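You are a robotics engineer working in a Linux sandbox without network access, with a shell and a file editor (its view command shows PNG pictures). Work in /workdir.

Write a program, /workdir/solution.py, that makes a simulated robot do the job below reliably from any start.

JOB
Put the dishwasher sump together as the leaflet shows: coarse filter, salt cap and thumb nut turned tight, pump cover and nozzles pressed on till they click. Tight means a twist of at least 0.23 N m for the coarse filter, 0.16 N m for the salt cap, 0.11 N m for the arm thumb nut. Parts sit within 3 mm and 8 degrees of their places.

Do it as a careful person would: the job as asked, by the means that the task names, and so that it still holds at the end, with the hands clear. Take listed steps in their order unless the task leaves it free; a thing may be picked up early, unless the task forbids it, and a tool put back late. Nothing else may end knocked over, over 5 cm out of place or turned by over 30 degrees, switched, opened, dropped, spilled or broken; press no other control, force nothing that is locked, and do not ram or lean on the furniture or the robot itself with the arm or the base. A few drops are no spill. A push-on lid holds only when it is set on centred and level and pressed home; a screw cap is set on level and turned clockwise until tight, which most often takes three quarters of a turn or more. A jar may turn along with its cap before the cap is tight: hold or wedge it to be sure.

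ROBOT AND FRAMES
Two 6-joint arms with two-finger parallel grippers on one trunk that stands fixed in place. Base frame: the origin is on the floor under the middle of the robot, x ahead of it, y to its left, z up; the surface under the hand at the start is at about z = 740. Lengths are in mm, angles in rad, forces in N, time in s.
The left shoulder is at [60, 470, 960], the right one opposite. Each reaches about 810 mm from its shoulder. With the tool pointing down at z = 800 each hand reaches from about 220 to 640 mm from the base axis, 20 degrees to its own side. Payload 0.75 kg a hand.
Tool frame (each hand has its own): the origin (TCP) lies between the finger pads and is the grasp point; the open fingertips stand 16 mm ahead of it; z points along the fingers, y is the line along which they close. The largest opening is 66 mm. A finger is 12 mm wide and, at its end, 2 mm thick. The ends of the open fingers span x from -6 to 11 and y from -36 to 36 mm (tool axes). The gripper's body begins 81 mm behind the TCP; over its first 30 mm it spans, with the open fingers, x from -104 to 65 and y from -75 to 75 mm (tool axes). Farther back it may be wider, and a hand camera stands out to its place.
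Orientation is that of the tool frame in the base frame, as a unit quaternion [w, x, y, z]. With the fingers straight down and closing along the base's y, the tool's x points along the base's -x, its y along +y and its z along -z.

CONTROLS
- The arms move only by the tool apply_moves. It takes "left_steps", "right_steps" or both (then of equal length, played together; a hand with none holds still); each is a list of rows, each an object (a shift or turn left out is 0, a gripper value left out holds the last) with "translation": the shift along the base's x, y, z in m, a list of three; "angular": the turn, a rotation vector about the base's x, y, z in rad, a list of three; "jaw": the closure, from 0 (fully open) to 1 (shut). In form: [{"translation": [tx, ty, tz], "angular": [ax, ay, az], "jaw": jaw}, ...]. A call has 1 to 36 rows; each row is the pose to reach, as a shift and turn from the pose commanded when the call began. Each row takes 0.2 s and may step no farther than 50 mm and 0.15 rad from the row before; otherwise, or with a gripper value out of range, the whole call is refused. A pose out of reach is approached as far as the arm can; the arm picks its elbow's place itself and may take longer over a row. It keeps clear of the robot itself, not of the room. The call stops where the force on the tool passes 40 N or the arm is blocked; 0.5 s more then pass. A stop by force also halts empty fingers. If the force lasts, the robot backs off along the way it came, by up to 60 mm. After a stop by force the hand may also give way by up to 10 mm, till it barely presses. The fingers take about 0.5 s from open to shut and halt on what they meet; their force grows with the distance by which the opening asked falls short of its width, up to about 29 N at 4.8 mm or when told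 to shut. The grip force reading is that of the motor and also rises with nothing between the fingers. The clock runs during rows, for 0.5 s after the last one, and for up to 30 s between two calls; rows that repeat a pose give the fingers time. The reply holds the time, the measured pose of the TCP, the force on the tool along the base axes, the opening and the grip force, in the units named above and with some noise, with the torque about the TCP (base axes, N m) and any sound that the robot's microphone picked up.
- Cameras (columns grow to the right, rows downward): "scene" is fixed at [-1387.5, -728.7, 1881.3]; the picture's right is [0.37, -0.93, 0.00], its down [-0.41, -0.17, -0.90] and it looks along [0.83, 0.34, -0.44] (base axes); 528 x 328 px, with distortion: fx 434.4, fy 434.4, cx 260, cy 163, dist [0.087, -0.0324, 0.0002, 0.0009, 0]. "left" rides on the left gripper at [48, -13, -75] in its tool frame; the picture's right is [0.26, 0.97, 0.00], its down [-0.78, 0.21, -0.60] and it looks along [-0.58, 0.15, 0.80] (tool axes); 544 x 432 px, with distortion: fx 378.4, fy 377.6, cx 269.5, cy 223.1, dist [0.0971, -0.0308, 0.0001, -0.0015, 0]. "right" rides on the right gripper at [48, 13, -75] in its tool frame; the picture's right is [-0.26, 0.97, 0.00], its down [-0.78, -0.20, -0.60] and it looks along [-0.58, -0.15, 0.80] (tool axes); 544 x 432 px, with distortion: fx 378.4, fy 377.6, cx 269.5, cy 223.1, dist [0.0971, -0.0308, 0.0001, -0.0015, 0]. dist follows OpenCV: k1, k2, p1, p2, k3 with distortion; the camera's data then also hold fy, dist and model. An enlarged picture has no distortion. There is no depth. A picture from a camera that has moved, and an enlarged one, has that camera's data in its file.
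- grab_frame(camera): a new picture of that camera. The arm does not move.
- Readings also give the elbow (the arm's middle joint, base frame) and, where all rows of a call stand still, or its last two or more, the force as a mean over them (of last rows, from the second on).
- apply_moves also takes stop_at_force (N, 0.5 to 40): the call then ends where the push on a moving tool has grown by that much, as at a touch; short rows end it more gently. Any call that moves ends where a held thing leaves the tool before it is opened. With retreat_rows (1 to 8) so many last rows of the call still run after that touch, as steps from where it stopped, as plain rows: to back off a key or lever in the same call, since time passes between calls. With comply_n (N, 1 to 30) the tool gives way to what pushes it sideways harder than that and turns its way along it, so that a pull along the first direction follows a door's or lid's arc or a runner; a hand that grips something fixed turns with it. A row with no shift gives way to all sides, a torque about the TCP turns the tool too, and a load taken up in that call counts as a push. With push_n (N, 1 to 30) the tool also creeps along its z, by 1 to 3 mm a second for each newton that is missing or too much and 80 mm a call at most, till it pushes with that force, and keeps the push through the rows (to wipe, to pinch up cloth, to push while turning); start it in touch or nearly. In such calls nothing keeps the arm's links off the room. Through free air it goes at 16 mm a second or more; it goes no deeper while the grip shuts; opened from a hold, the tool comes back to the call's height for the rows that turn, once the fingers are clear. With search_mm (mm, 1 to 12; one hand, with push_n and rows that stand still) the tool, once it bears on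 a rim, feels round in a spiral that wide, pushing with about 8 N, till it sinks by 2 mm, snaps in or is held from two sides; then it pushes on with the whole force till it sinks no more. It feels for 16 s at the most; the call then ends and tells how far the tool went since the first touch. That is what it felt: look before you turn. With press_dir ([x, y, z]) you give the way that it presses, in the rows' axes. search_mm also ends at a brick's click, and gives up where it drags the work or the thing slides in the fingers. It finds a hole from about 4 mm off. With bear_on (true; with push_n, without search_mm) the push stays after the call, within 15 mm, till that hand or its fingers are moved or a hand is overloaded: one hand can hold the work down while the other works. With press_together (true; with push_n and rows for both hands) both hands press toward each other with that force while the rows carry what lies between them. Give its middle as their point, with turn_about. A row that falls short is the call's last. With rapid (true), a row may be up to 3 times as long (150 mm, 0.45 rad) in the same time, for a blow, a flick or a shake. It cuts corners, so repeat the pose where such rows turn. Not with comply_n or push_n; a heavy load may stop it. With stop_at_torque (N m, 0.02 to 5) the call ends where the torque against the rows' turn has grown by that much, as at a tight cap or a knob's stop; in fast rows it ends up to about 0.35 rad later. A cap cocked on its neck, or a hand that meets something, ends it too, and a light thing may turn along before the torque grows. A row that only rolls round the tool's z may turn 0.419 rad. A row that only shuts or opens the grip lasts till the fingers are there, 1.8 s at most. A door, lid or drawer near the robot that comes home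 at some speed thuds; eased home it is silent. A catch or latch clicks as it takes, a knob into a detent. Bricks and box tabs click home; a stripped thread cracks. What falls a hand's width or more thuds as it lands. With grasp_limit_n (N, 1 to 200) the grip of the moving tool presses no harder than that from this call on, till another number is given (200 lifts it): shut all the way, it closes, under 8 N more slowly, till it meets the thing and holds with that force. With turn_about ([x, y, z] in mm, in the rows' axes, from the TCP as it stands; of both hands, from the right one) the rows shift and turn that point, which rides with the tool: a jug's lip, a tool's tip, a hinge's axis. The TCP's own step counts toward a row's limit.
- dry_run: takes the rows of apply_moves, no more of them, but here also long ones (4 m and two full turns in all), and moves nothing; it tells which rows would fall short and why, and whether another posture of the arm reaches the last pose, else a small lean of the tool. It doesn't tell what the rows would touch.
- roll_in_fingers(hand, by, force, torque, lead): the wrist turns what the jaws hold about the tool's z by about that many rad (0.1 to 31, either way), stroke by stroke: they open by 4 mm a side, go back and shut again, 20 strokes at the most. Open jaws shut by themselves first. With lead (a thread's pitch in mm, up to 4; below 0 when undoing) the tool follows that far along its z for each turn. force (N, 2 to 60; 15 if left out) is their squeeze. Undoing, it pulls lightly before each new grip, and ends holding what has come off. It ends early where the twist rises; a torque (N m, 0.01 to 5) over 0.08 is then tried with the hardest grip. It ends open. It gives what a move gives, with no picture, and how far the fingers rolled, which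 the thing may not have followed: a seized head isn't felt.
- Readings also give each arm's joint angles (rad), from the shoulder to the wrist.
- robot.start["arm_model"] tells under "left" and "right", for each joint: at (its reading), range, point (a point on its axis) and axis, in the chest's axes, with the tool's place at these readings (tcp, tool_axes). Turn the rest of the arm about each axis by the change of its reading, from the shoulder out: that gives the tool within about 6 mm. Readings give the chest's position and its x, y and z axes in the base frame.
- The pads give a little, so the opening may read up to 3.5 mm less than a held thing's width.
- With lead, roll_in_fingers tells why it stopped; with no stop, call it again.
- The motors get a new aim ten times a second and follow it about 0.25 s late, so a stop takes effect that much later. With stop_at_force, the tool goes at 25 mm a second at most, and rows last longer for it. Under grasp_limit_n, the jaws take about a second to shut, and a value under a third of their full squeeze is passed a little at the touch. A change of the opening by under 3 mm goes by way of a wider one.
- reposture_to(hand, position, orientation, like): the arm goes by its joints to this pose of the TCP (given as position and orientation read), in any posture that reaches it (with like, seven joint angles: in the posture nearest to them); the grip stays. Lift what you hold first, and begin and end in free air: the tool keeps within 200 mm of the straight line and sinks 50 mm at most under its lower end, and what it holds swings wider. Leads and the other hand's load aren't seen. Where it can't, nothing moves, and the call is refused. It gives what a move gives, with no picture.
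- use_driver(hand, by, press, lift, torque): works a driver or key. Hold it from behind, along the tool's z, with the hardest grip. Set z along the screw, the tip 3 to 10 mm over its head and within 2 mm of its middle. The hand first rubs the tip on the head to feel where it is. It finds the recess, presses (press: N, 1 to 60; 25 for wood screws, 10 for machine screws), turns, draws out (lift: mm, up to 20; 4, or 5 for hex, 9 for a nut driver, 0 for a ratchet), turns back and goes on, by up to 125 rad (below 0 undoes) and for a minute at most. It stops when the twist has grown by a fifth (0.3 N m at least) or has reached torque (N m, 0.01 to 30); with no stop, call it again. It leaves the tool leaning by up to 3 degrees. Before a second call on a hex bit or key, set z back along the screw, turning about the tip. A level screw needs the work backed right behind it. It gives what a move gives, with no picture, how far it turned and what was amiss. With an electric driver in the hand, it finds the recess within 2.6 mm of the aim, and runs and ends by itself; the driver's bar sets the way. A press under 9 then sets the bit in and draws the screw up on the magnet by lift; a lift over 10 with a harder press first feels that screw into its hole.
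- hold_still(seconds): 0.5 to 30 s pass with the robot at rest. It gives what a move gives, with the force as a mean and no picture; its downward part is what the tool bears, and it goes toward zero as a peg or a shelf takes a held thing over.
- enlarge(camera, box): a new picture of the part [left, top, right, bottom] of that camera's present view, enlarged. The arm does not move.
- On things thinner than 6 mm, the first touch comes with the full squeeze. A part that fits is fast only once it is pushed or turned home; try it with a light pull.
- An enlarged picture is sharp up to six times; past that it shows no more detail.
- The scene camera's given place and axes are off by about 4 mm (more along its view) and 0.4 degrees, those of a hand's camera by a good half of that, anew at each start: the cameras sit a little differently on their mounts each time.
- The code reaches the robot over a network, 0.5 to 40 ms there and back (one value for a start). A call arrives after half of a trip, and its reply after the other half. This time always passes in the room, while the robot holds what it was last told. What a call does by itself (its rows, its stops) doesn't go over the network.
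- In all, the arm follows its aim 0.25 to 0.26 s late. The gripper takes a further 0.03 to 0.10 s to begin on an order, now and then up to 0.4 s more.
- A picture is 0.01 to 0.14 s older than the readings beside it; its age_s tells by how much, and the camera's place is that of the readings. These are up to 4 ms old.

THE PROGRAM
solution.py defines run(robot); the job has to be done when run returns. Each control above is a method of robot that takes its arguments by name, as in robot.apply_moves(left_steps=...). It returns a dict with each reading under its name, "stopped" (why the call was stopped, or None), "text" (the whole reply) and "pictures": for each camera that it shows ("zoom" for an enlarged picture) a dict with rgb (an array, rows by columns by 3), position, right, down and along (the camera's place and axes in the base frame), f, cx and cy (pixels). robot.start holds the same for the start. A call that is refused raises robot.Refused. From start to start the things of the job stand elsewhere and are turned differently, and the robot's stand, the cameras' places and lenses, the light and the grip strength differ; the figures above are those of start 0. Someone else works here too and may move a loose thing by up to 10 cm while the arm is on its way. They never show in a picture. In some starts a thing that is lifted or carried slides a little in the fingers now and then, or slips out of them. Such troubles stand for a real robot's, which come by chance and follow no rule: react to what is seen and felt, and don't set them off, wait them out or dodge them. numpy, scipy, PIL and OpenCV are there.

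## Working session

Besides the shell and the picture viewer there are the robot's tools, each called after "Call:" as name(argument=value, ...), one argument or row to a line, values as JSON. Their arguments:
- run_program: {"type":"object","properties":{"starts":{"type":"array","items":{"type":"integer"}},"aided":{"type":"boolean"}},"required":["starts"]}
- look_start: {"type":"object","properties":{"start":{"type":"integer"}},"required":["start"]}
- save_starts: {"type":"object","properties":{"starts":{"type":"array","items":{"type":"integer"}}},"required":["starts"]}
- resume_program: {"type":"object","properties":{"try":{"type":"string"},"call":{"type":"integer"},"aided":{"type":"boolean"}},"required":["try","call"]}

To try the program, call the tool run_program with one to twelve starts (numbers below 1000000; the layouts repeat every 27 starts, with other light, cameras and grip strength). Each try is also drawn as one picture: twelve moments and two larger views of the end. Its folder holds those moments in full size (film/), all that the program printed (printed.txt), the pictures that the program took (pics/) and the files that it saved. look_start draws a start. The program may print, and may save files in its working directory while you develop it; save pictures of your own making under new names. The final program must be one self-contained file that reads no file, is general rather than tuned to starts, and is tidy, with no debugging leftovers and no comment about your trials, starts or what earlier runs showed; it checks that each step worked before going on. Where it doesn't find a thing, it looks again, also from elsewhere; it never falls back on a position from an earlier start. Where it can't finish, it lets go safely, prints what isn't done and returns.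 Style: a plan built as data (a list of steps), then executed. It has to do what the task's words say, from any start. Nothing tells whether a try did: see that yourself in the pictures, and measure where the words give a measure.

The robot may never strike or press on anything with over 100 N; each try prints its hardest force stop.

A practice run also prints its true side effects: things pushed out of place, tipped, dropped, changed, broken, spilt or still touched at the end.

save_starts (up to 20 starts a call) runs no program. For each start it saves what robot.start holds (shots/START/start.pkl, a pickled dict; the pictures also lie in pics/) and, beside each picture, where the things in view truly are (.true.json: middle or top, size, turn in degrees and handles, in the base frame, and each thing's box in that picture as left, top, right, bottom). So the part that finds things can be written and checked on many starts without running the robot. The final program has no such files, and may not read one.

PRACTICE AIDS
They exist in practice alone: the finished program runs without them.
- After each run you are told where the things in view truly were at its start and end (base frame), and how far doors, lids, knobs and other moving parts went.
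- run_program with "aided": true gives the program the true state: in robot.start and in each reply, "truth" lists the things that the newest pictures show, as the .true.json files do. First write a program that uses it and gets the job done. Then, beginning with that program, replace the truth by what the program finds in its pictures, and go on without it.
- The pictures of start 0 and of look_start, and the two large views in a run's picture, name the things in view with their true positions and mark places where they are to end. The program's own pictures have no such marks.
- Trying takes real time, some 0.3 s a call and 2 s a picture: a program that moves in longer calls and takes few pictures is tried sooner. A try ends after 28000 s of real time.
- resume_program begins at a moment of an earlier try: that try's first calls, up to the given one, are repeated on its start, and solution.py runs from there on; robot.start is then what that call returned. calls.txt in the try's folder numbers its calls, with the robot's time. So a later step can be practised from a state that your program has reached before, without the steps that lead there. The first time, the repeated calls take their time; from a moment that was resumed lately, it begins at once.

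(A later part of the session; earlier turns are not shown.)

```bash
cd /workdir && ls && wc -l src/*.py dev/*.py && cat mk.sh
```

```text
dev
lay.png
lay.py
m.png
m2.png
mk.sh
mont.py
pics
runs
shots
solution.py
src
src_v1
src_v2
start0
   188 src/a_geom.py
   175 src/b_view.py
    57 src/c_arm.py
    95 src/d_parts.py
    92 src/e_world.py
   214 src/f_hand.py
    93 src/g_eyes.py
    62 src/h_room.py
   121 src/i_work.py
   140 src/j_route.py
   200 src/k_skills.py
   198 src/w_plan.py
    10 dev/a1.py
     5 dev/a2.py
    14 dev/a3.py
    20 dev/a4.py
    20 dev/a5.py
    14 dev/a6.py
    16 dev/b1.py
    13 dev/b2.py
    36 dev/ba0.py
    22 dev/c1.py
    19 dev/c2.py
    23 dev/c3.py
    16 dev/c4.py
    21 dev/cal0.py
    16 dev/cal1.py
    46 dev/cal2.py
    19 dev/d1.py
    13 dev/d2.py
    13 dev/d3.py
    69 dev/dbg.py
     4 dev/ed.py
    13 dev/fing0.py
    21 dev/fing1.py
    42 dev/fing2.py
    24 dev/fk0.py
    19 dev/fr0.py
    14 dev/fr1.py
     7 dev/fr2.py
    20 dev/fr3.py
    32 dev/kin.py
    64 dev/lib.py
    19 dev/off.py
    14 dev/p0.py
    66 dev/p1.py
    11 dev/plot.py
    11 dev/rec.py
     7 dev/show.py
    26 dev/sump0.py
    12 dev/turns.py
    11 dev/v.py
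     3 dev/views.py
    12 dev/vv.py
    58 dev/x1.py
    23 dev/x2.py
    33 dev/x3.py
    38 dev/xh.py
   131 dev/y0.py
    28 dev/y1.py
    46 dev/z0.py
    19 dev/z1.py
     6 dev/z2.py
  2894 total
#!/bin/bash
cd /workdir; cat src/[a-w]_*.py dev/dbg.py "$@" > solution.py; python3 -c "import ast;ast.parse(open('solution.py').read())"
```

```bash
cd /workdir && cat src/a_geom.py src/b_view.py
```

```text
import itertools
import math
from dataclasses import dataclass, replace
from functools import cache, cached_property

import cv2
import numpy as np
from scipy.optimize import least_squares
from scipy.spatial import ConvexHull
from scipy.spatial.transform import Rotation

# ---------------------------------------------------------------- poses (4 x 4, mm)

UP = np.array([0.0, 0.0, 1.0])


def turn(vector):
    return cv2.Rodrigues(np.asarray(vector, float))[0]


def turn_of(matrix):
    return Rotation.from_matrix(matrix[:3, :3]).as_rotvec()


def pose(position=(0, 0, 0), axes=None, yaw=0.0):
    result = np.eye(4)
    result[:3, :3] = turn(UP * yaw) if axes is None else axes
    result[:3, 3] = position
    return result


def inverse(frame):
    return pose(-frame[:3, :3].T @ frame[:3, 3], frame[:3, :3].T)


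def carry(frame, points):
    return np.asarray(points, float) @ frame[:3, :3].T + frame[:3, 3]


def nudge(twist):
    """The pose of a shift (first three values) and a turn (last three)."""
    return pose(twist[:3], turn(twist[3:]))


def twist_of(frame):
    return np.r_[frame[:3, 3], turn_of(frame)]


def shifted(frame, shift):
    return pose(frame[:3, 3] + shift, frame[:3, :3])


def yaw_of(frame):
    return math.atan2(frame[1, 0], frame[0, 0])


def wrap(angle, period=2 * math.pi):
    return (angle + period / 2) % period - period / 2


def unit(vectors):
    return vectors / np.maximum(np.linalg.norm(vectors, axis=-1, keepdims=True), 1e-9)


def heading(angle):
    return np.array([math.cos(angle), math.sin(angle), 0.0])


# ---------------------------------------------------------------- shapes

class Shape:
    """A solid made of turned profiles and convex blocks. It can be ray-cast and lists its edges."""

    def __init__(self):
        self.bands, self.band_colours = np.zeros((0, 6)), np.zeros((0, 3))
        self.circles, self.lines, self.blocks = [], [], []

    def lathe(self, profile, colour, at=(0, 0)):
        """Add a profile of (radius, height[, shade of the band up to here]) turned about the upright axis."""
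        for before, here in zip(profile, profile[1:]):
            level = abs(here[0] - before[0]) / math.hypot(here[0] - before[0], here[1] - before[1])
            shade = here[2] if len(here) > 2 else 0.78 + 0.22 * level
            self.bands = np.vstack([self.bands, [*at, *before[:2], *here[:2]]])
            self.band_colours = np.vstack([self.band_colours, np.array(colour) * shade])
        self.circles += [(*at, *point[:2]) for point in profile if point[0] > 0]
        return self

    def block(self, corners, colour, holes=()):
        """Add the convex hull of these corners, less upright round holes (x, y, radius)."""
        hull = ConvexHull(corners)
        for face, neighbours in enumerate(hull.neighbors):
            for k, other in enumerate(neighbours):
                if other > face and hull.equations[face, :3] @ hull.equations[other, :3] < 0.9999:
                    self.lines.append(hull.points[np.sort(np.delete(hull.simplices[face], k))])
        planes = np.unique(hull.equations.round(6), axis=0)
        self.blocks.append((planes, np.outer(0.78 + 0.22 * planes[:, 2], colour), holes))
        return self

    def prism(self, outline, low, high, colour, holes=()):
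        return self.block([(x, y, z) for z in (low, high) for x, y in outline], colour, holes)

    def cast(self, origin, rays):
        """Where each ray first meets the solid (in ray lengths; inf if never), and the colour there."""
        depth, colour = np.full(len(rays), np.inf), np.zeros((len(rays), 3))
        with np.errstate(all="ignore"):
            if len(self.bands):
                hits = self._band_hits(origin, rays)
                depth, colour = hits.min(0), self.band_colours[hits.argmin(0)]
            for planes, colours, holes in self.blocks:
                slope = planes[:, :3] @ rays.T
                cross = -(planes[:, :3] @ origin + planes[:, 3])[:, None] / slope
                entry = np.where(slope < 0, cross, -np.inf)
                hit = entry.max(0)
                good = (hit > 0) & (hit < np.where(slope > 0, cross, np.inf).min(0)) & (hit < depth)
                for x, y, radius in holes:
                    good &= np.hypot(origin[0] + hit * rays[:, 0] - x, origin[1] + hit * rays[:, 1] - y) > radius
                depth[good], colour[good] = hit[good], colours[entry.argmax(0)[good]]
        return depth, colour

    def _band_hits(self, origin, rays):
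        x, y, r0, z0, r1, z1 = self.bands.T[:, :, None]
        dx, dy, dz = rays.T
        ox, oy, flat = origin[0] - x, origin[1] - y, (z0 == z1)[:, 0]
        hits = np.full((len(x), len(rays)), np.inf)
        t = (z0[flat] - origin[2]) / dz
        radius = np.hypot(ox[flat] + t * dx, oy[flat] + t * dy)
        hits[flat] = np.where(((radius - r0[flat]) * (radius - r1[flat]) <= 0) & (t > 0), t, np.inf)
        ox, oy, r0, z0, r1, z1 = (value[~flat] for value in (ox, oy, r0, z0, r1, z1))
        flare = (r1 - r0) / (z1 - z0)
        base = r0 + flare * (origin[2] - z0)
        a = dx * dx + dy * dy - (flare * dz) ** 2
        b = ox * dx + oy * dy - base * flare * dz
        root = np.sqrt(b * b - a * (ox * ox + oy * oy - base * base))
        for t in ((root - b) / a, (-root - b) / a):
            z = origin[2] + t * dz
            hits[~flat] = np.minimum(hits[~flat], np.where(((z - z0) * (z - z1) <= 0) & (t > 0), t, np.inf))
        return hits

    def edges(self, eye, spacing):
        """Points and tangents along all creases and along the outlines seen from the eye."""
        lines, points, tangents = list(self.lines), [], []
        for x, y, r0, z0, r1, z1 in self.bands[self.bands[:, 3] != self.bands[:, 5]]:
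            away = math.hypot(eye[0] - x, eye[1] - y)
            touch = r0 + (r1 - r0) / (z1 - z0) * (eye[2] - z0)
            if abs(touch) < away:
                for side in (-1, 1):
                    out = heading(math.atan2(eye[1] - y, eye[0] - x) + side * math.acos(touch / away))
                    lines.append(np.array([(x, y, z0) + r0 * out, (x, y, z1) + r1 * out]))
        for start, end in lines:
            count = int(math.dist(start, end) / spacing + 0.613)
            points.append(start + np.outer((np.arange(count) + 0.5) / max(count, 1), end - start))
            tangents.append(np.tile(unit(end - start), (count, 1)))
        for x, y, radius, z in self.circles:
            angle = np.linspace(0, 2 * math.pi, int(2 * math.pi * radius / spacing) + 4, endpoint=False)
            out = np.c_[np.cos(angle), np.sin(angle), 0 * angle]
            points.append((x, y, z) + radius * out)
            tangents.append(np.cross(UP, out))
        return np.vstack(points), np.vstack(tangents)

    @cached_property
    def skeleton(self):
        """Points along the creases."""
        return self.edges(np.array([0, 0, 1e4]), 5.0)[0]

    @cached_property
    def middle(self):
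        return (self.skeleton.min(0) + self.skeleton.max(0)) / 2

    @cached_property
    def radius(self):
        return np.linalg.norm(self.skeleton - self.middle, axis=1).max()

    @cached_property
    def relief(self):
        """Close points all over the top."""
        low, high = self.skeleton.min(0), self.skeleton.max(0)
        eye = np.array([0, 0, 2e4])
        rays = (np.mgrid[low[0]:high[0]:1.4, low[1]:high[1]:1.4, :1].reshape(3, -1).T - eye) / eye[2]
        depth = self.cast(eye, rays)[0]
        return eye + rays[np.isfinite(depth)] * depth[np.isfinite(depth), None]


def rounded(length, width, radius=0.0, at=(0, 0)):
    """The outline of a rectangle with round corners."""
    return [(at[0] + sx * (length / 2 - radius + radius * math.cos(angle)),
             at[1] + sy * (width / 2 - radius + radius * math.sin(angle)))
            for sx in (-1, 1) for sy in (-1, 1) for angle in np.linspace(0, math.pi / 2, 5 if radius else 1)]


# ---------------------------------------------------------------- pictures and edge fitting

class Picture:
    """One picture with its lens. Points are in the camera's frame: x right, y down, z along."""

    def __init__(self, data):
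        self.rgb = cv2.GaussianBlur(np.asarray(data["rgb"], np.float32), (0, 0), 0.7)
        self.size = np.array(self.rgb.shape[1::-1])
        self.focal = np.array([data["f"], data.get("fy", data["f"])], float)
        self.centre = np.array([data["cx"], data["cy"]], float) - 0.5
        self.lens = np.array(data.get("dist", np.zeros(5)), float)
        axes = np.array([data["right"], data["down"], data["along"]], float).T
        self.read = pose(data["position"], Rotation.from_matrix(axes).as_matrix())

    def project(self, points):
        depth = np.maximum(points[..., 2], 1.0)
        x, y = np.clip(points[..., 0] / depth, -1.3, 1.3), np.clip(points[..., 1] / depth, -1.3, 1.3)
        k1, k2, p1, p2, k3 = self.lens
        r2 = x * x + y * y
        gain = 1 + r2 * (k1 + r2 * (k2 + r2 * k3))
        bent = (x * gain + 2 * p1 * x * y + p2 * (r2 + 2 * x * x), y * gain + p1 * (r2 + 2 * y * y) + 2 * p2 * x * y)
        return np.stack(bent, -1) * self.focal + self.centre

    def rays(self, pixels):
        flat = ((np.asarray(pixels, float) - self.centre) / self.focal).reshape(-1, 1, 2)
        flat = cv2.undistortPoints(flat, np.eye(3), self.lens)[:, 0]
        return np.c_[flat, np.ones(len(flat))]

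    def holds(self, pixels, margin=3):
        return ((pixels > margin) & (pixels < self.size - 1 - margin)).all(-1)

    def sample(self, pixels, image=None):
        grid = np.asarray(pixels, np.float32).reshape(len(pixels), -1, 2)
        image = self.rgb if image is None else image
        values = cv2.remap(image, grid, None, cv2.INTER_LINEAR, borderMode=cv2.BORDER_REPLICATE)
        return values.reshape(np.shape(pixels)[:-1] + image.shape[2:])


def cast_all(things, rays):
    """Depth, colour and index of what each ray meets first among (shape, pose in the camera) pairs."""
    depth, colour, index = np.full(len(rays), np.inf), np.zeros((len(rays), 3)), np.full(len(rays), -1)
    for k, (shape, frame) in enumerate(things):
        hit, paint = shape.cast(inverse(frame)[:3, 3], rays @ frame[:3, :3])
        nearer = hit < depth
        depth[nearer], colour[nearer], index[nearer] = hit[nearer], paint[nearer], k
    return depth, colour, index


@dataclass
class Fit:
    frame: np.ndarray       # the shape's pose in the camera
    weight: np.ndarray      # what the edges tell about its six twists (inverse covariance)
    pull: np.ndarray        # which way they would still move it (weight times twist)
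    share: float            # the share of the expected edges that were found
    count: int              # how many were expected


class Outline:
    """The edges of a shape that a picture should show, each with the change of colour across it."""

    def __init__(self, picture, shape, frame, others=(), spacing=4.0, clear=2.0):
        self.picture, self.frame = picture, frame
        self.step = spacing * np.linalg.norm(frame[:3, 3]) / picture.focal[0]
        points, tangents = shape.edges(inverse(frame)[:3, 3], self.step)
        seen = carry(frame, points)
        self.index = np.flatnonzero(picture.holds(picture.project(seen)) & (seen[:, 2] > 20))
        points, tangents, seen = points[self.index], tangents[self.index], seen[self.index]
        along = unit(picture.project(carry(frame, points + 0.1 * tangents)) - picture.project(seen))
        self.points, self.normals = points, along[:, ::-1] * (-1, 1)
        self.change, self.known = np.zeros((len(points), 3)), np.zeros(len(points), bool)
        if not len(points):
            return
        rays = seen / seen[:, 2:]
        aside = np.c_[self.normals / picture.focal, np.zeros(len(rays))]
        things = [(shape, frame), *others]
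        depth, colour, index = (value.reshape(3, len(rays), *value.shape[1:]) for value in
                                cast_all(things, np.vstack([rays, rays - 0.4 * aside, rays + 0.4 * aside])))
        self.change, self.known = colour[2] - colour[1], (index[1:] >= 0).all(0)
        keep = (depth[0] > seen[:, 2] - 0.6) & (index[1:] == 0).any(0)
        keep &= ~self.known | (np.linalg.norm(self.change, axis=1) > 18)
        if others:
            wide = cast_all(others, np.vstack([rays - clear * aside, rays + clear * aside]))[0].reshape(2, -1)
            keep &= wide.min(0) > seen[:, 2] - 0.6
        self.select(keep)

    def select(self, keep):
        for name in ("points", "normals", "change", "known", "index"):
            setattr(self, name, getattr(self, name)[keep])
        return self

    def pixels(self, frame=None):
        return self.picture.project(carry(self.frame if frame is None else frame, self.points))

    def slopes(self):
        """How far each edge moves across itself (pixels) for each of the shape's six twists."""
        base, steps = self.pixels(), np.diag([0.01] * 3 + [1e-4] * 3)
        return np.stack([((self.pixels(self.frame @ nudge(step)) - base) * self.normals).sum(1) / step.sum()
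                         for step in steps], 1)

    def strength(self, gradient):
        """How well these colour gradients (edges x places x 3) suit each edge."""
        signed = (gradient * unit(self.change)[:, None]).sum(2)
        return np.where(self.known[:, None], signed, np.linalg.norm(gradient, axis=2))

    def crossings(self, reach):
        """The strength of the edges found across each expected one, and how far off they lie."""
        offsets = np.arange(-reach - 2, reach + 3.0)
        along = self.normals[:, ::-1] * (-1, 1)
        grid = self.pixels()[:, None] + self.normals[:, None] * offsets[:, None]
        profile = sum(self.picture.sample(grid + k * along[:, None]) for k in (-1.5, 0, 1.5)) / 3
        strength = self.strength((profile[:, 2:] - profile[:, :-2]) / 2)
        before, here, after = strength[:, :-2], strength[:, 1:-1], strength[:, 2:]
        peak = (here > before) & (here >= after) & (here > 2.0)
        fine = 0.5 * (before - after) / np.minimum(before - 2 * here + after, -1e-6)
        return np.where(peak, here, 0.0), offsets[2:-2] + np.where(peak, fine, 0.0)

    def best_shift(self, reach):
        """The shift of the whole outline in the picture (pixels) that suits best."""
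        image = cv2.GaussianBlur(self.picture.rgb, (0, 0), 1.0)
        steps = np.arange(-reach, reach + 1, max(1.5, reach / 18))
        shifts = np.stack(np.meshgrid(steps, steps), -1).reshape(-1, 2)
        grid = self.pixels()[:, None] + shifts
        across = 1.2 * self.normals[:, None]
        strength = self.strength(self.picture.sample(grid + across, image) - self.picture.sample(grid - across, image))
        return shifts[np.tanh(strength / 16).sum(0).argmax()]

    def adjust(self, reach, prior, stiffness):
        """Move the shape to the edges found within reach (pixels), held toward a prior pose by that stiffness."""
        slopes, (strength, offsets) = self.slopes(), self.crossings(reach)
        drift, twist, rows = twist_of(inverse(prior) @ self.frame), np.zeros(6), np.arange(len(slopes))
        for slack in np.geomspace(reach * 0.7, max(0.8, reach / 5), 6):
            merits = np.tanh(strength / 10) * np.exp(-0.5 * ((offsets - (slopes @ twist)[:, None]) / slack) ** 2)
            found, merit = offsets[rows, merits.argmax(1)], merits.max(1)
            weight, pull = slopes.T @ (slopes * merit[:, None]), slopes.T @ (merit * found)
            twist = np.linalg.solve(weight + stiffness, pull - stiffness @ drift)
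        share = np.mean((np.abs(found - slopes @ twist) < 1.2 + self.picture.focal[0] / 2000) & (merit > 0.12))
        return Fit(self.frame @ nudge(twist), weight, pull - weight @ twist, float(share), len(found))


def fit_from(picture, shape, frame, prior, stiffness, blur, others):
    """Fit a shape's edges, beginning at a pose that may be off by the blur (pixels)."""
    fit = Fit(prior, np.zeros((6, 6)), np.zeros(6), 0.0, 0)
    for stage, reach in enumerate((14, 8, 5, 3)[int(blur < 9) + int(blur < 2):]):
        outline = Outline(picture, shape, frame, others)
        if stage == 0 and blur > 3.5 and len(outline.points) >= 8:
            slopes, across = outline.slopes(), outline.normals @ outline.best_shift(min(3 * blur, 90))
            frame = frame @ nudge(np.linalg.solve(slopes.T @ slopes + stiffness, slopes.T @ across))
            outline = Outline(picture, shape, frame, others)
        if len(outline.points) < 8:
            break
        fit = outline.adjust(reach, prior, stiffness)
        frame = fit.frame
    return fit


def fit_shape(picture, shape, prior, doubt, others=()):
    """Fit a shape's edges to a picture, given its expected pose and the covariance of its six twists."""
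    best, outline = Fit(prior, np.zeros((6, 6)), np.zeros(6), 0.0, 0), Outline(picture, shape, prior, others)
    if len(outline.points) < 8:
        return best
    root = np.linalg.cholesky(doubt)
    moves = outline.slopes() @ root
    blur = np.quantile(np.linalg.norm(moves, axis=1), 0.8)
    bends = moves - outline.normals @ np.linalg.lstsq(outline.normals, moves, rcond=None)[0]
    _, sizes, modes = np.linalg.svd(bends / math.sqrt(len(bends)), full_matrices=False)
    starts = [(prior, min(blur, 3))] + [(prior, blur)] * int(blur > 3)
    starts += [(prior @ nudge(way * root @ mode), blur) for mode in modes[sizes > 1.5] for way in (-1.5, 1.5)]
    for frame, reach in starts:
        fit = fit_from(picture, shape, frame, prior, np.linalg.inv(doubt), reach, others)
        if fit.count and (not best.count or fit.share > best.share + 0.05 + 4 / fit.count):
            best = fit
        if best.share > 0.8:
            break
    return best
```

```bash
cd /workdir && cat src/c_arm.py src/d_parts.py src/e_world.py
```

```text
# ---------------------------------------------------------------- the arm's geometry

class Arm:
    """Six joints from the shoulder out, counted alike for both sides."""

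    LINKS = ((0, 0, 0), (0, 0, 0), (59.55, 0, 300), (0, 0, 200), (0, 0, 100), (0, 0, 104.7))
    AXES = (2, 1, 1, 2, 1, 2)
    FINGERS = 95.0
    LOW = np.array([-2.9, -1.75, 0.48, -2.9, 0.2, -2.98])
    HIGH = np.array([2.9, 1.205, 2.9, 2.9, 2.1, 2.98])

    def __init__(self, side, start):
        self.side = side
        self.signs = np.array([-1, 1, 1, -1, 1, -1]) if side == "left" else np.ones(6)
        self.shoulder = np.round(np.add(start["chest position"], start["arm_model"][side]["point"][1]))

    def frames(self, joints):
        frame, frames = pose(self.shoulder), []
        for link, axis, angle in zip(self.LINKS, self.AXES, joints):
            frame = frame @ pose(link, turn(np.eye(3)[axis] * angle))
            frames.append(frame)
        return frames + [frame @ pose((0, 0, self.FINGERS))]

    def tool(self, joints):
        return self.frames(joints)[-1]

    def slopes(self, joints):
        """The shift of the TCP and the turn of the tool (base axes) for each joint."""
        frames = self.frames(joints)
        axes = np.array([frame[:3, axis] for frame, axis in zip(frames, self.AXES)])
        levers = frames[-1][:3, 3] - np.array([frame[:3, 3] for frame in frames[:6]])
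        return np.c_[np.cross(axes, levers), axes].T

    def solve(self, tool):
        """The joints that put the tool there, elbow up; not numbers where it is out of reach."""
        x, y, z = tool[:3, 3] - (self.LINKS[5][2] + self.FINGERS) * tool[:3, 2] - self.shoulder
        upper, lower = math.hypot(*self.LINKS[2]), self.LINKS[3][2] + self.LINKS[4][2]
        crook = math.atan2(self.LINKS[2][0], self.LINKS[2][2])
        cosine = (x * x + y * y + z * z - upper ** 2 - lower ** 2) / (2 * upper * lower)
        if abs(cosine) > 1:
            return np.full(6, np.nan)
        bend, waist = math.acos(cosine), math.atan2(y, x)
        lean = math.atan2(math.hypot(x, y), z) - math.atan2(lower * math.sin(bend), upper + lower * cosine)
        wrist = (turn((0, 0, waist)) @ turn((0, lean + bend, 0))).T @ tool[:3, :3]
        return np.array([waist, lean - crook, bend + crook, math.atan2(wrist[1, 2], wrist[0, 2]),
                         math.acos(min(1.0, max(-1.0, wrist[2, 2]))), math.atan2(wrist[2, 1], -wrist[2, 0])])

    def allows(self, joints):
        return bool((joints > self.LOW).all() and (joints < self.HIGH).all())

    def reading(self, reply):
        """The joints of a reply, made finer by its tool position."""
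        joints = np.delete(reply[self.side + "_joint angles"], 2) * self.signs
        slopes = self.slopes(joints)[:3]
        miss = reply[self.side + "_position"] - self.tool(joints)[:3, 3]
        return joints + slopes.T @ np.linalg.solve(slopes @ slopes.T + 4e4 * np.eye(3), miss)

# ---------------------------------------------------------------- the things of the job (mm, from their feet)

DECK = 46.0
FILTER_NECK, SALT_NECK, PUMP_WELL, SPINDLE, PIN = (-68, -8), (86, -32), (10, -44), (10, 34), (-96, 44)
INNER_PEG, OUTER_PEG, BLADE = 60.2, 106.3, 11.2


def sump_shape():
    grey, holes = (160, 162, 165), [(*FILTER_NECK, 23.2), (*SALT_NECK, 19.8)]
    shape = Shape().prism(rounded(240, 150, 10.2), 41.2, DECK, grey, holes)
    shape.prism(rounded(228.6, 138.8, 2), 3.6, 41.2, np.multiply(grey, 0.75), holes)
    shape.lathe([(26, DECK), (26, 56.5), (23.2, 56.5, 1.08), (23.2, 7, 0.55), (0, 7, 0.35)], grey, FILTER_NECK)
    shape.lathe([(23.8, DECK), (23.8, 61.7), (19.8, 61.7, 1.08), (19.8, 35, 0.55), (0, 35, 0.4)], grey, SALT_NECK)
    shape.lathe([(21.5, DECK), (21.5, 55.8, 0.55), (19.3, 55.8, 0.72), (19.3, DECK + 0.1, 0.35),
                 (2, DECK + 0.1, 0.8), (2, 61.4, 0.7), (0, 61.4, 1.3)], grey, PUMP_WELL)
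    shape.lathe([(17.9, DECK), (13.4, 55, 0.88), (13.4, 84, 0.88), (6.9, 84, 1), (6.9, 116.3, 0.85), (0, 116.3, 1.05)],
                grey, SPINDLE)
    shape.lathe([(2.7, DECK), (2.7, 56.8), (0, 56.8, 1.1)], grey, PIN)
    for y in (-60, 60):
        shape.prism(rounded(76, 4.4, 0, (-68, y)), DECK, 50.2, grey)
    return shape


def rest_shape():
    wood = (205, 160, 100)
    shape = Shape().prism(rounded(34, 66), 0, 3, np.multiply(wood, 0.85))
    for x in (-14.1, 14.1):
        shape.prism(rounded(5.8, 66, 0, (x, 0)), 3, 9, wood)
    return shape


def screen_shape():
    mesh, holes = (135, 135, 130), [(0, -8, 26.8), (-28, 44, 3.9)]
    shape = Shape().prism(rounded(84, 128, 8), 0, 2.2, mesh, holes)
    for x, y, radius in holes:
        shape.lathe([(radius, 2.2), (radius, 0)], mesh, (x, y))
    return shape.prism(rounded(32, 8, 0, (10, 42)), 2.2, 20, (70, 72, 75))


def spray_arm_shape():
    grey = (165, 168, 170)
    shape = Shape().lathe([(18.5, 0), (18.5, 13), (7.4, 13, 1), (7.4, 0, 0.5)], grey)
    for side in (-1, 1):
        widths = ((12, 12.4), (46, 15.5), (115.7, 11), (122, 7))
        shape.prism([(side * x, edge * y) for x, y in widths for edge in (-1, 1)], 1.2, BLADE, grey)
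        for peg in (INNER_PEG, OUTER_PEG):
            shape.lathe([(3.9, BLADE), (3.9, 19), (0, 19)], (95, 96, 98), (side * peg, 0))
    return shape


def round_shape(colour, *profile):
    return Shape().lathe(profile, colour)


def nozzle_shape(colour, height):
    return round_shape(colour, (8, 0), (8, height - 4, 0.75), (4.5, height, 0.9), (1.55, height, 1), (0, height, 0.25))


def finger_shape(opening):
    shape = Shape()
    for side in (-1, 1):
        tip = [(x, side * (opening / 2 + y), 15.65) for x in (-1.64, 8.39) for y in (0, 1.8)]
        root = [(x, side * (opening / 2 + y), -42) for x in (-21.7, 19.95) for y in (5.5, 27.1)]
        shape.block(tip + root, (45, 45, 45))
    return shape


def knuckle_shape(opening):
    shape, profile = Shape(), ((17, -36), (26, -46), (28, -56), (22, -72), (-30, -72), (-30, -45))
    for side in (-1, 1):
        shape.block([(x, side * (opening / 2 + y), z) for x, z in profile for y in (6, 27)], (45, 45, 45))
    return shape


SHAPES = {
    "sump": sump_shape(),
    "seal rest": rest_shape(),
    "seal": round_shape((40, 40, 38), *[(28.4 + round(2 * math.sin(k * math.pi / 4), 6),
                                         2 - round(2 * math.cos(k * math.pi / 4), 6), 1) for k in range(9)]),
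    "impeller": round_shape((215, 200, 155), (16.6, 0), (16.6, 2.2, 0.9), (6.3, 2.2, 0.9), (6.3, 26, 0.9),
                            (2.75, 26, 0.9), (2.75, 1, 0.4)),
    "flat screen": screen_shape(),
    "pump cover": round_shape((228, 226, 218), (25.4, 0), (25.4, 28.9, 0.82), (24, 30.3, 0.92), (8.5, 30.3, 1),
                              (8.5, 32, 0.9), (0, 32, 1)),
    "fine filter": round_shape((225, 225, 215), (22.8, 0), (22.8, 58, 0.9), (19.8, 58, 1), (19.8, 2, 0.6), (0, 2, 0.3)),
    "salt cap": round_shape((80, 165, 80), (28.2, 0), (28.2, 17.5, 0.7), (27, 19, 0.8), (0, 19, 1)),
    "bearing ring": round_shape((200, 60, 50), (13.8, 0), (13.8, 9, 0.7), (7.4, 9, 1), (7.4, 0, 0.5)),
    "coarse filter": round_shape((40, 135, 130), (18.5, 0), (18.5, 45.3, 0.6), (25.6, 45.3, 0.6), (25.6, 51.2, 0.8),
                                 (16, 51.2, 1), (16, 2, 0.5)).prism(rounded(44, 8), 51.2, 65, (40, 135, 130)),
    "spray arm": spray_arm_shape(),
    "thumb nut": round_shape((95, 96, 98), (14.8, 0), (14.8, 15, 0.55), (13.1, 17, 0.7), (0, 17, 1)),
    "blue nozzle": nozzle_shape((55, 100, 190), 15),
    "orange nozzle": nozzle_shape((250, 140, 50), 19),
}

# ---------------------------------------------------------------- what is known, and how well (a Kalman filter)

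def adjoint(frame):
    """Turns a twist given in a frame into the same twist in that frame's parent."""
    axes = frame[:3, :3]
    return np.block([[axes, np.cross(np.eye(3), frame[:3, 3]) @ axes], [np.zeros((3, 3)), axes]])


def covariance(spread, about):
    """The covariance of twists that spread so far along and round the axes of a frame."""
    return adjoint(about) @ np.diag(np.square(spread)) @ adjoint(about).T


class World:
    """The joint errors of both arms and the poses of all things, with their common covariance."""

    def __init__(self):
        self.members, self.doubt = [], np.zeros((0, 0))

    def admit(self, member, spread):
        """Take in a member with six unknowns, and tell where they stand among all."""
        self.members.append(member)
        self.doubt = np.pad(self.doubt, (0, 6))
        slots = slice(len(self.doubt) - 6, len(self.doubt))
        self.loosen(slots, spread)
        return slots

    def loosen(self, slots, spread, about=np.eye(4)):
        self.doubt[slots, slots] += covariance(spread, about)

    def between(self, base, thing):
        """A thing's pose in another, and how its twist depends on the unknowns."""
        (here, here_slopes), (there, there_slopes) = base.locate(), thing.locate()
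        frame = inverse(here) @ there
        return frame, there_slopes - adjoint(inverse(frame)) @ here_slopes

    def learn(self, base, thing, frame, weight, pull=np.zeros(6)):
        """Take in a measure of a thing's pose in another; the weight is its inverse covariance."""
        change = np.zeros(len(self.doubt))
        for _ in range(3):
            expected, slopes = self.between(base, thing)
            gain = self.doubt @ slopes.T @ np.linalg.inv(np.eye(6) + weight @ slopes @ self.doubt @ slopes.T)
            step = gain @ (weight @ (twist_of(inverse(expected) @ frame) + slopes @ change) + pull) - change
            for member in self.members:
                member.correct(step[member.slots])
            change += step
        self.doubt -= gain @ weight @ slopes @ self.doubt
        self.doubt = (self.doubt + self.doubt.T) / 2


class Thing:
    """Something with a pose in its parent: the room (None), a hand or another thing."""

    def __init__(self, world, name, parent, frame, spread):
        self.world, self.name, self.parent, self.frame = world, name, parent, frame
        self.slots = world.admit(self, spread)

    @property
    def shape(self):
        return SHAPES[self.name]

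    def locate(self):
        if self.parent is None:
            frame, slopes = self.frame, np.zeros((6, len(self.world.doubt)))
        else:
            frame, slopes = self.parent.locate()
            frame, slopes = frame @ self.frame, adjoint(inverse(self.frame)) @ slopes
        slopes[:, self.slots] += np.eye(6)
        return frame, slopes

    def pose(self):
        return self.frame if self.parent is None else self.parent.pose() @ self.frame

    def correct(self, twist):
        self.frame = self.frame @ nudge(twist)

    def loosen(self, spread, about=np.eye(4)):
        self.world.loosen(self.slots, spread, about)

    def hand_to(self, parent):
        """From now on it rides with another parent."""
        frame, slopes = self.world.between(parent, self)
        mapping = np.eye(len(self.world.doubt))
        mapping[self.slots] = slopes
        self.parent, self.frame, self.world.doubt = parent, frame, mapping @ self.world.doubt @ mapping.T

    def put(self, parent, frame, spread, about=np.eye(4)):
        """Forget where it was: it is about here."""
        self.parent, self.frame = parent, frame
        self.world.doubt[self.slots], self.world.doubt[:, self.slots] = 0, 0
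        self.loosen(spread, about)
```

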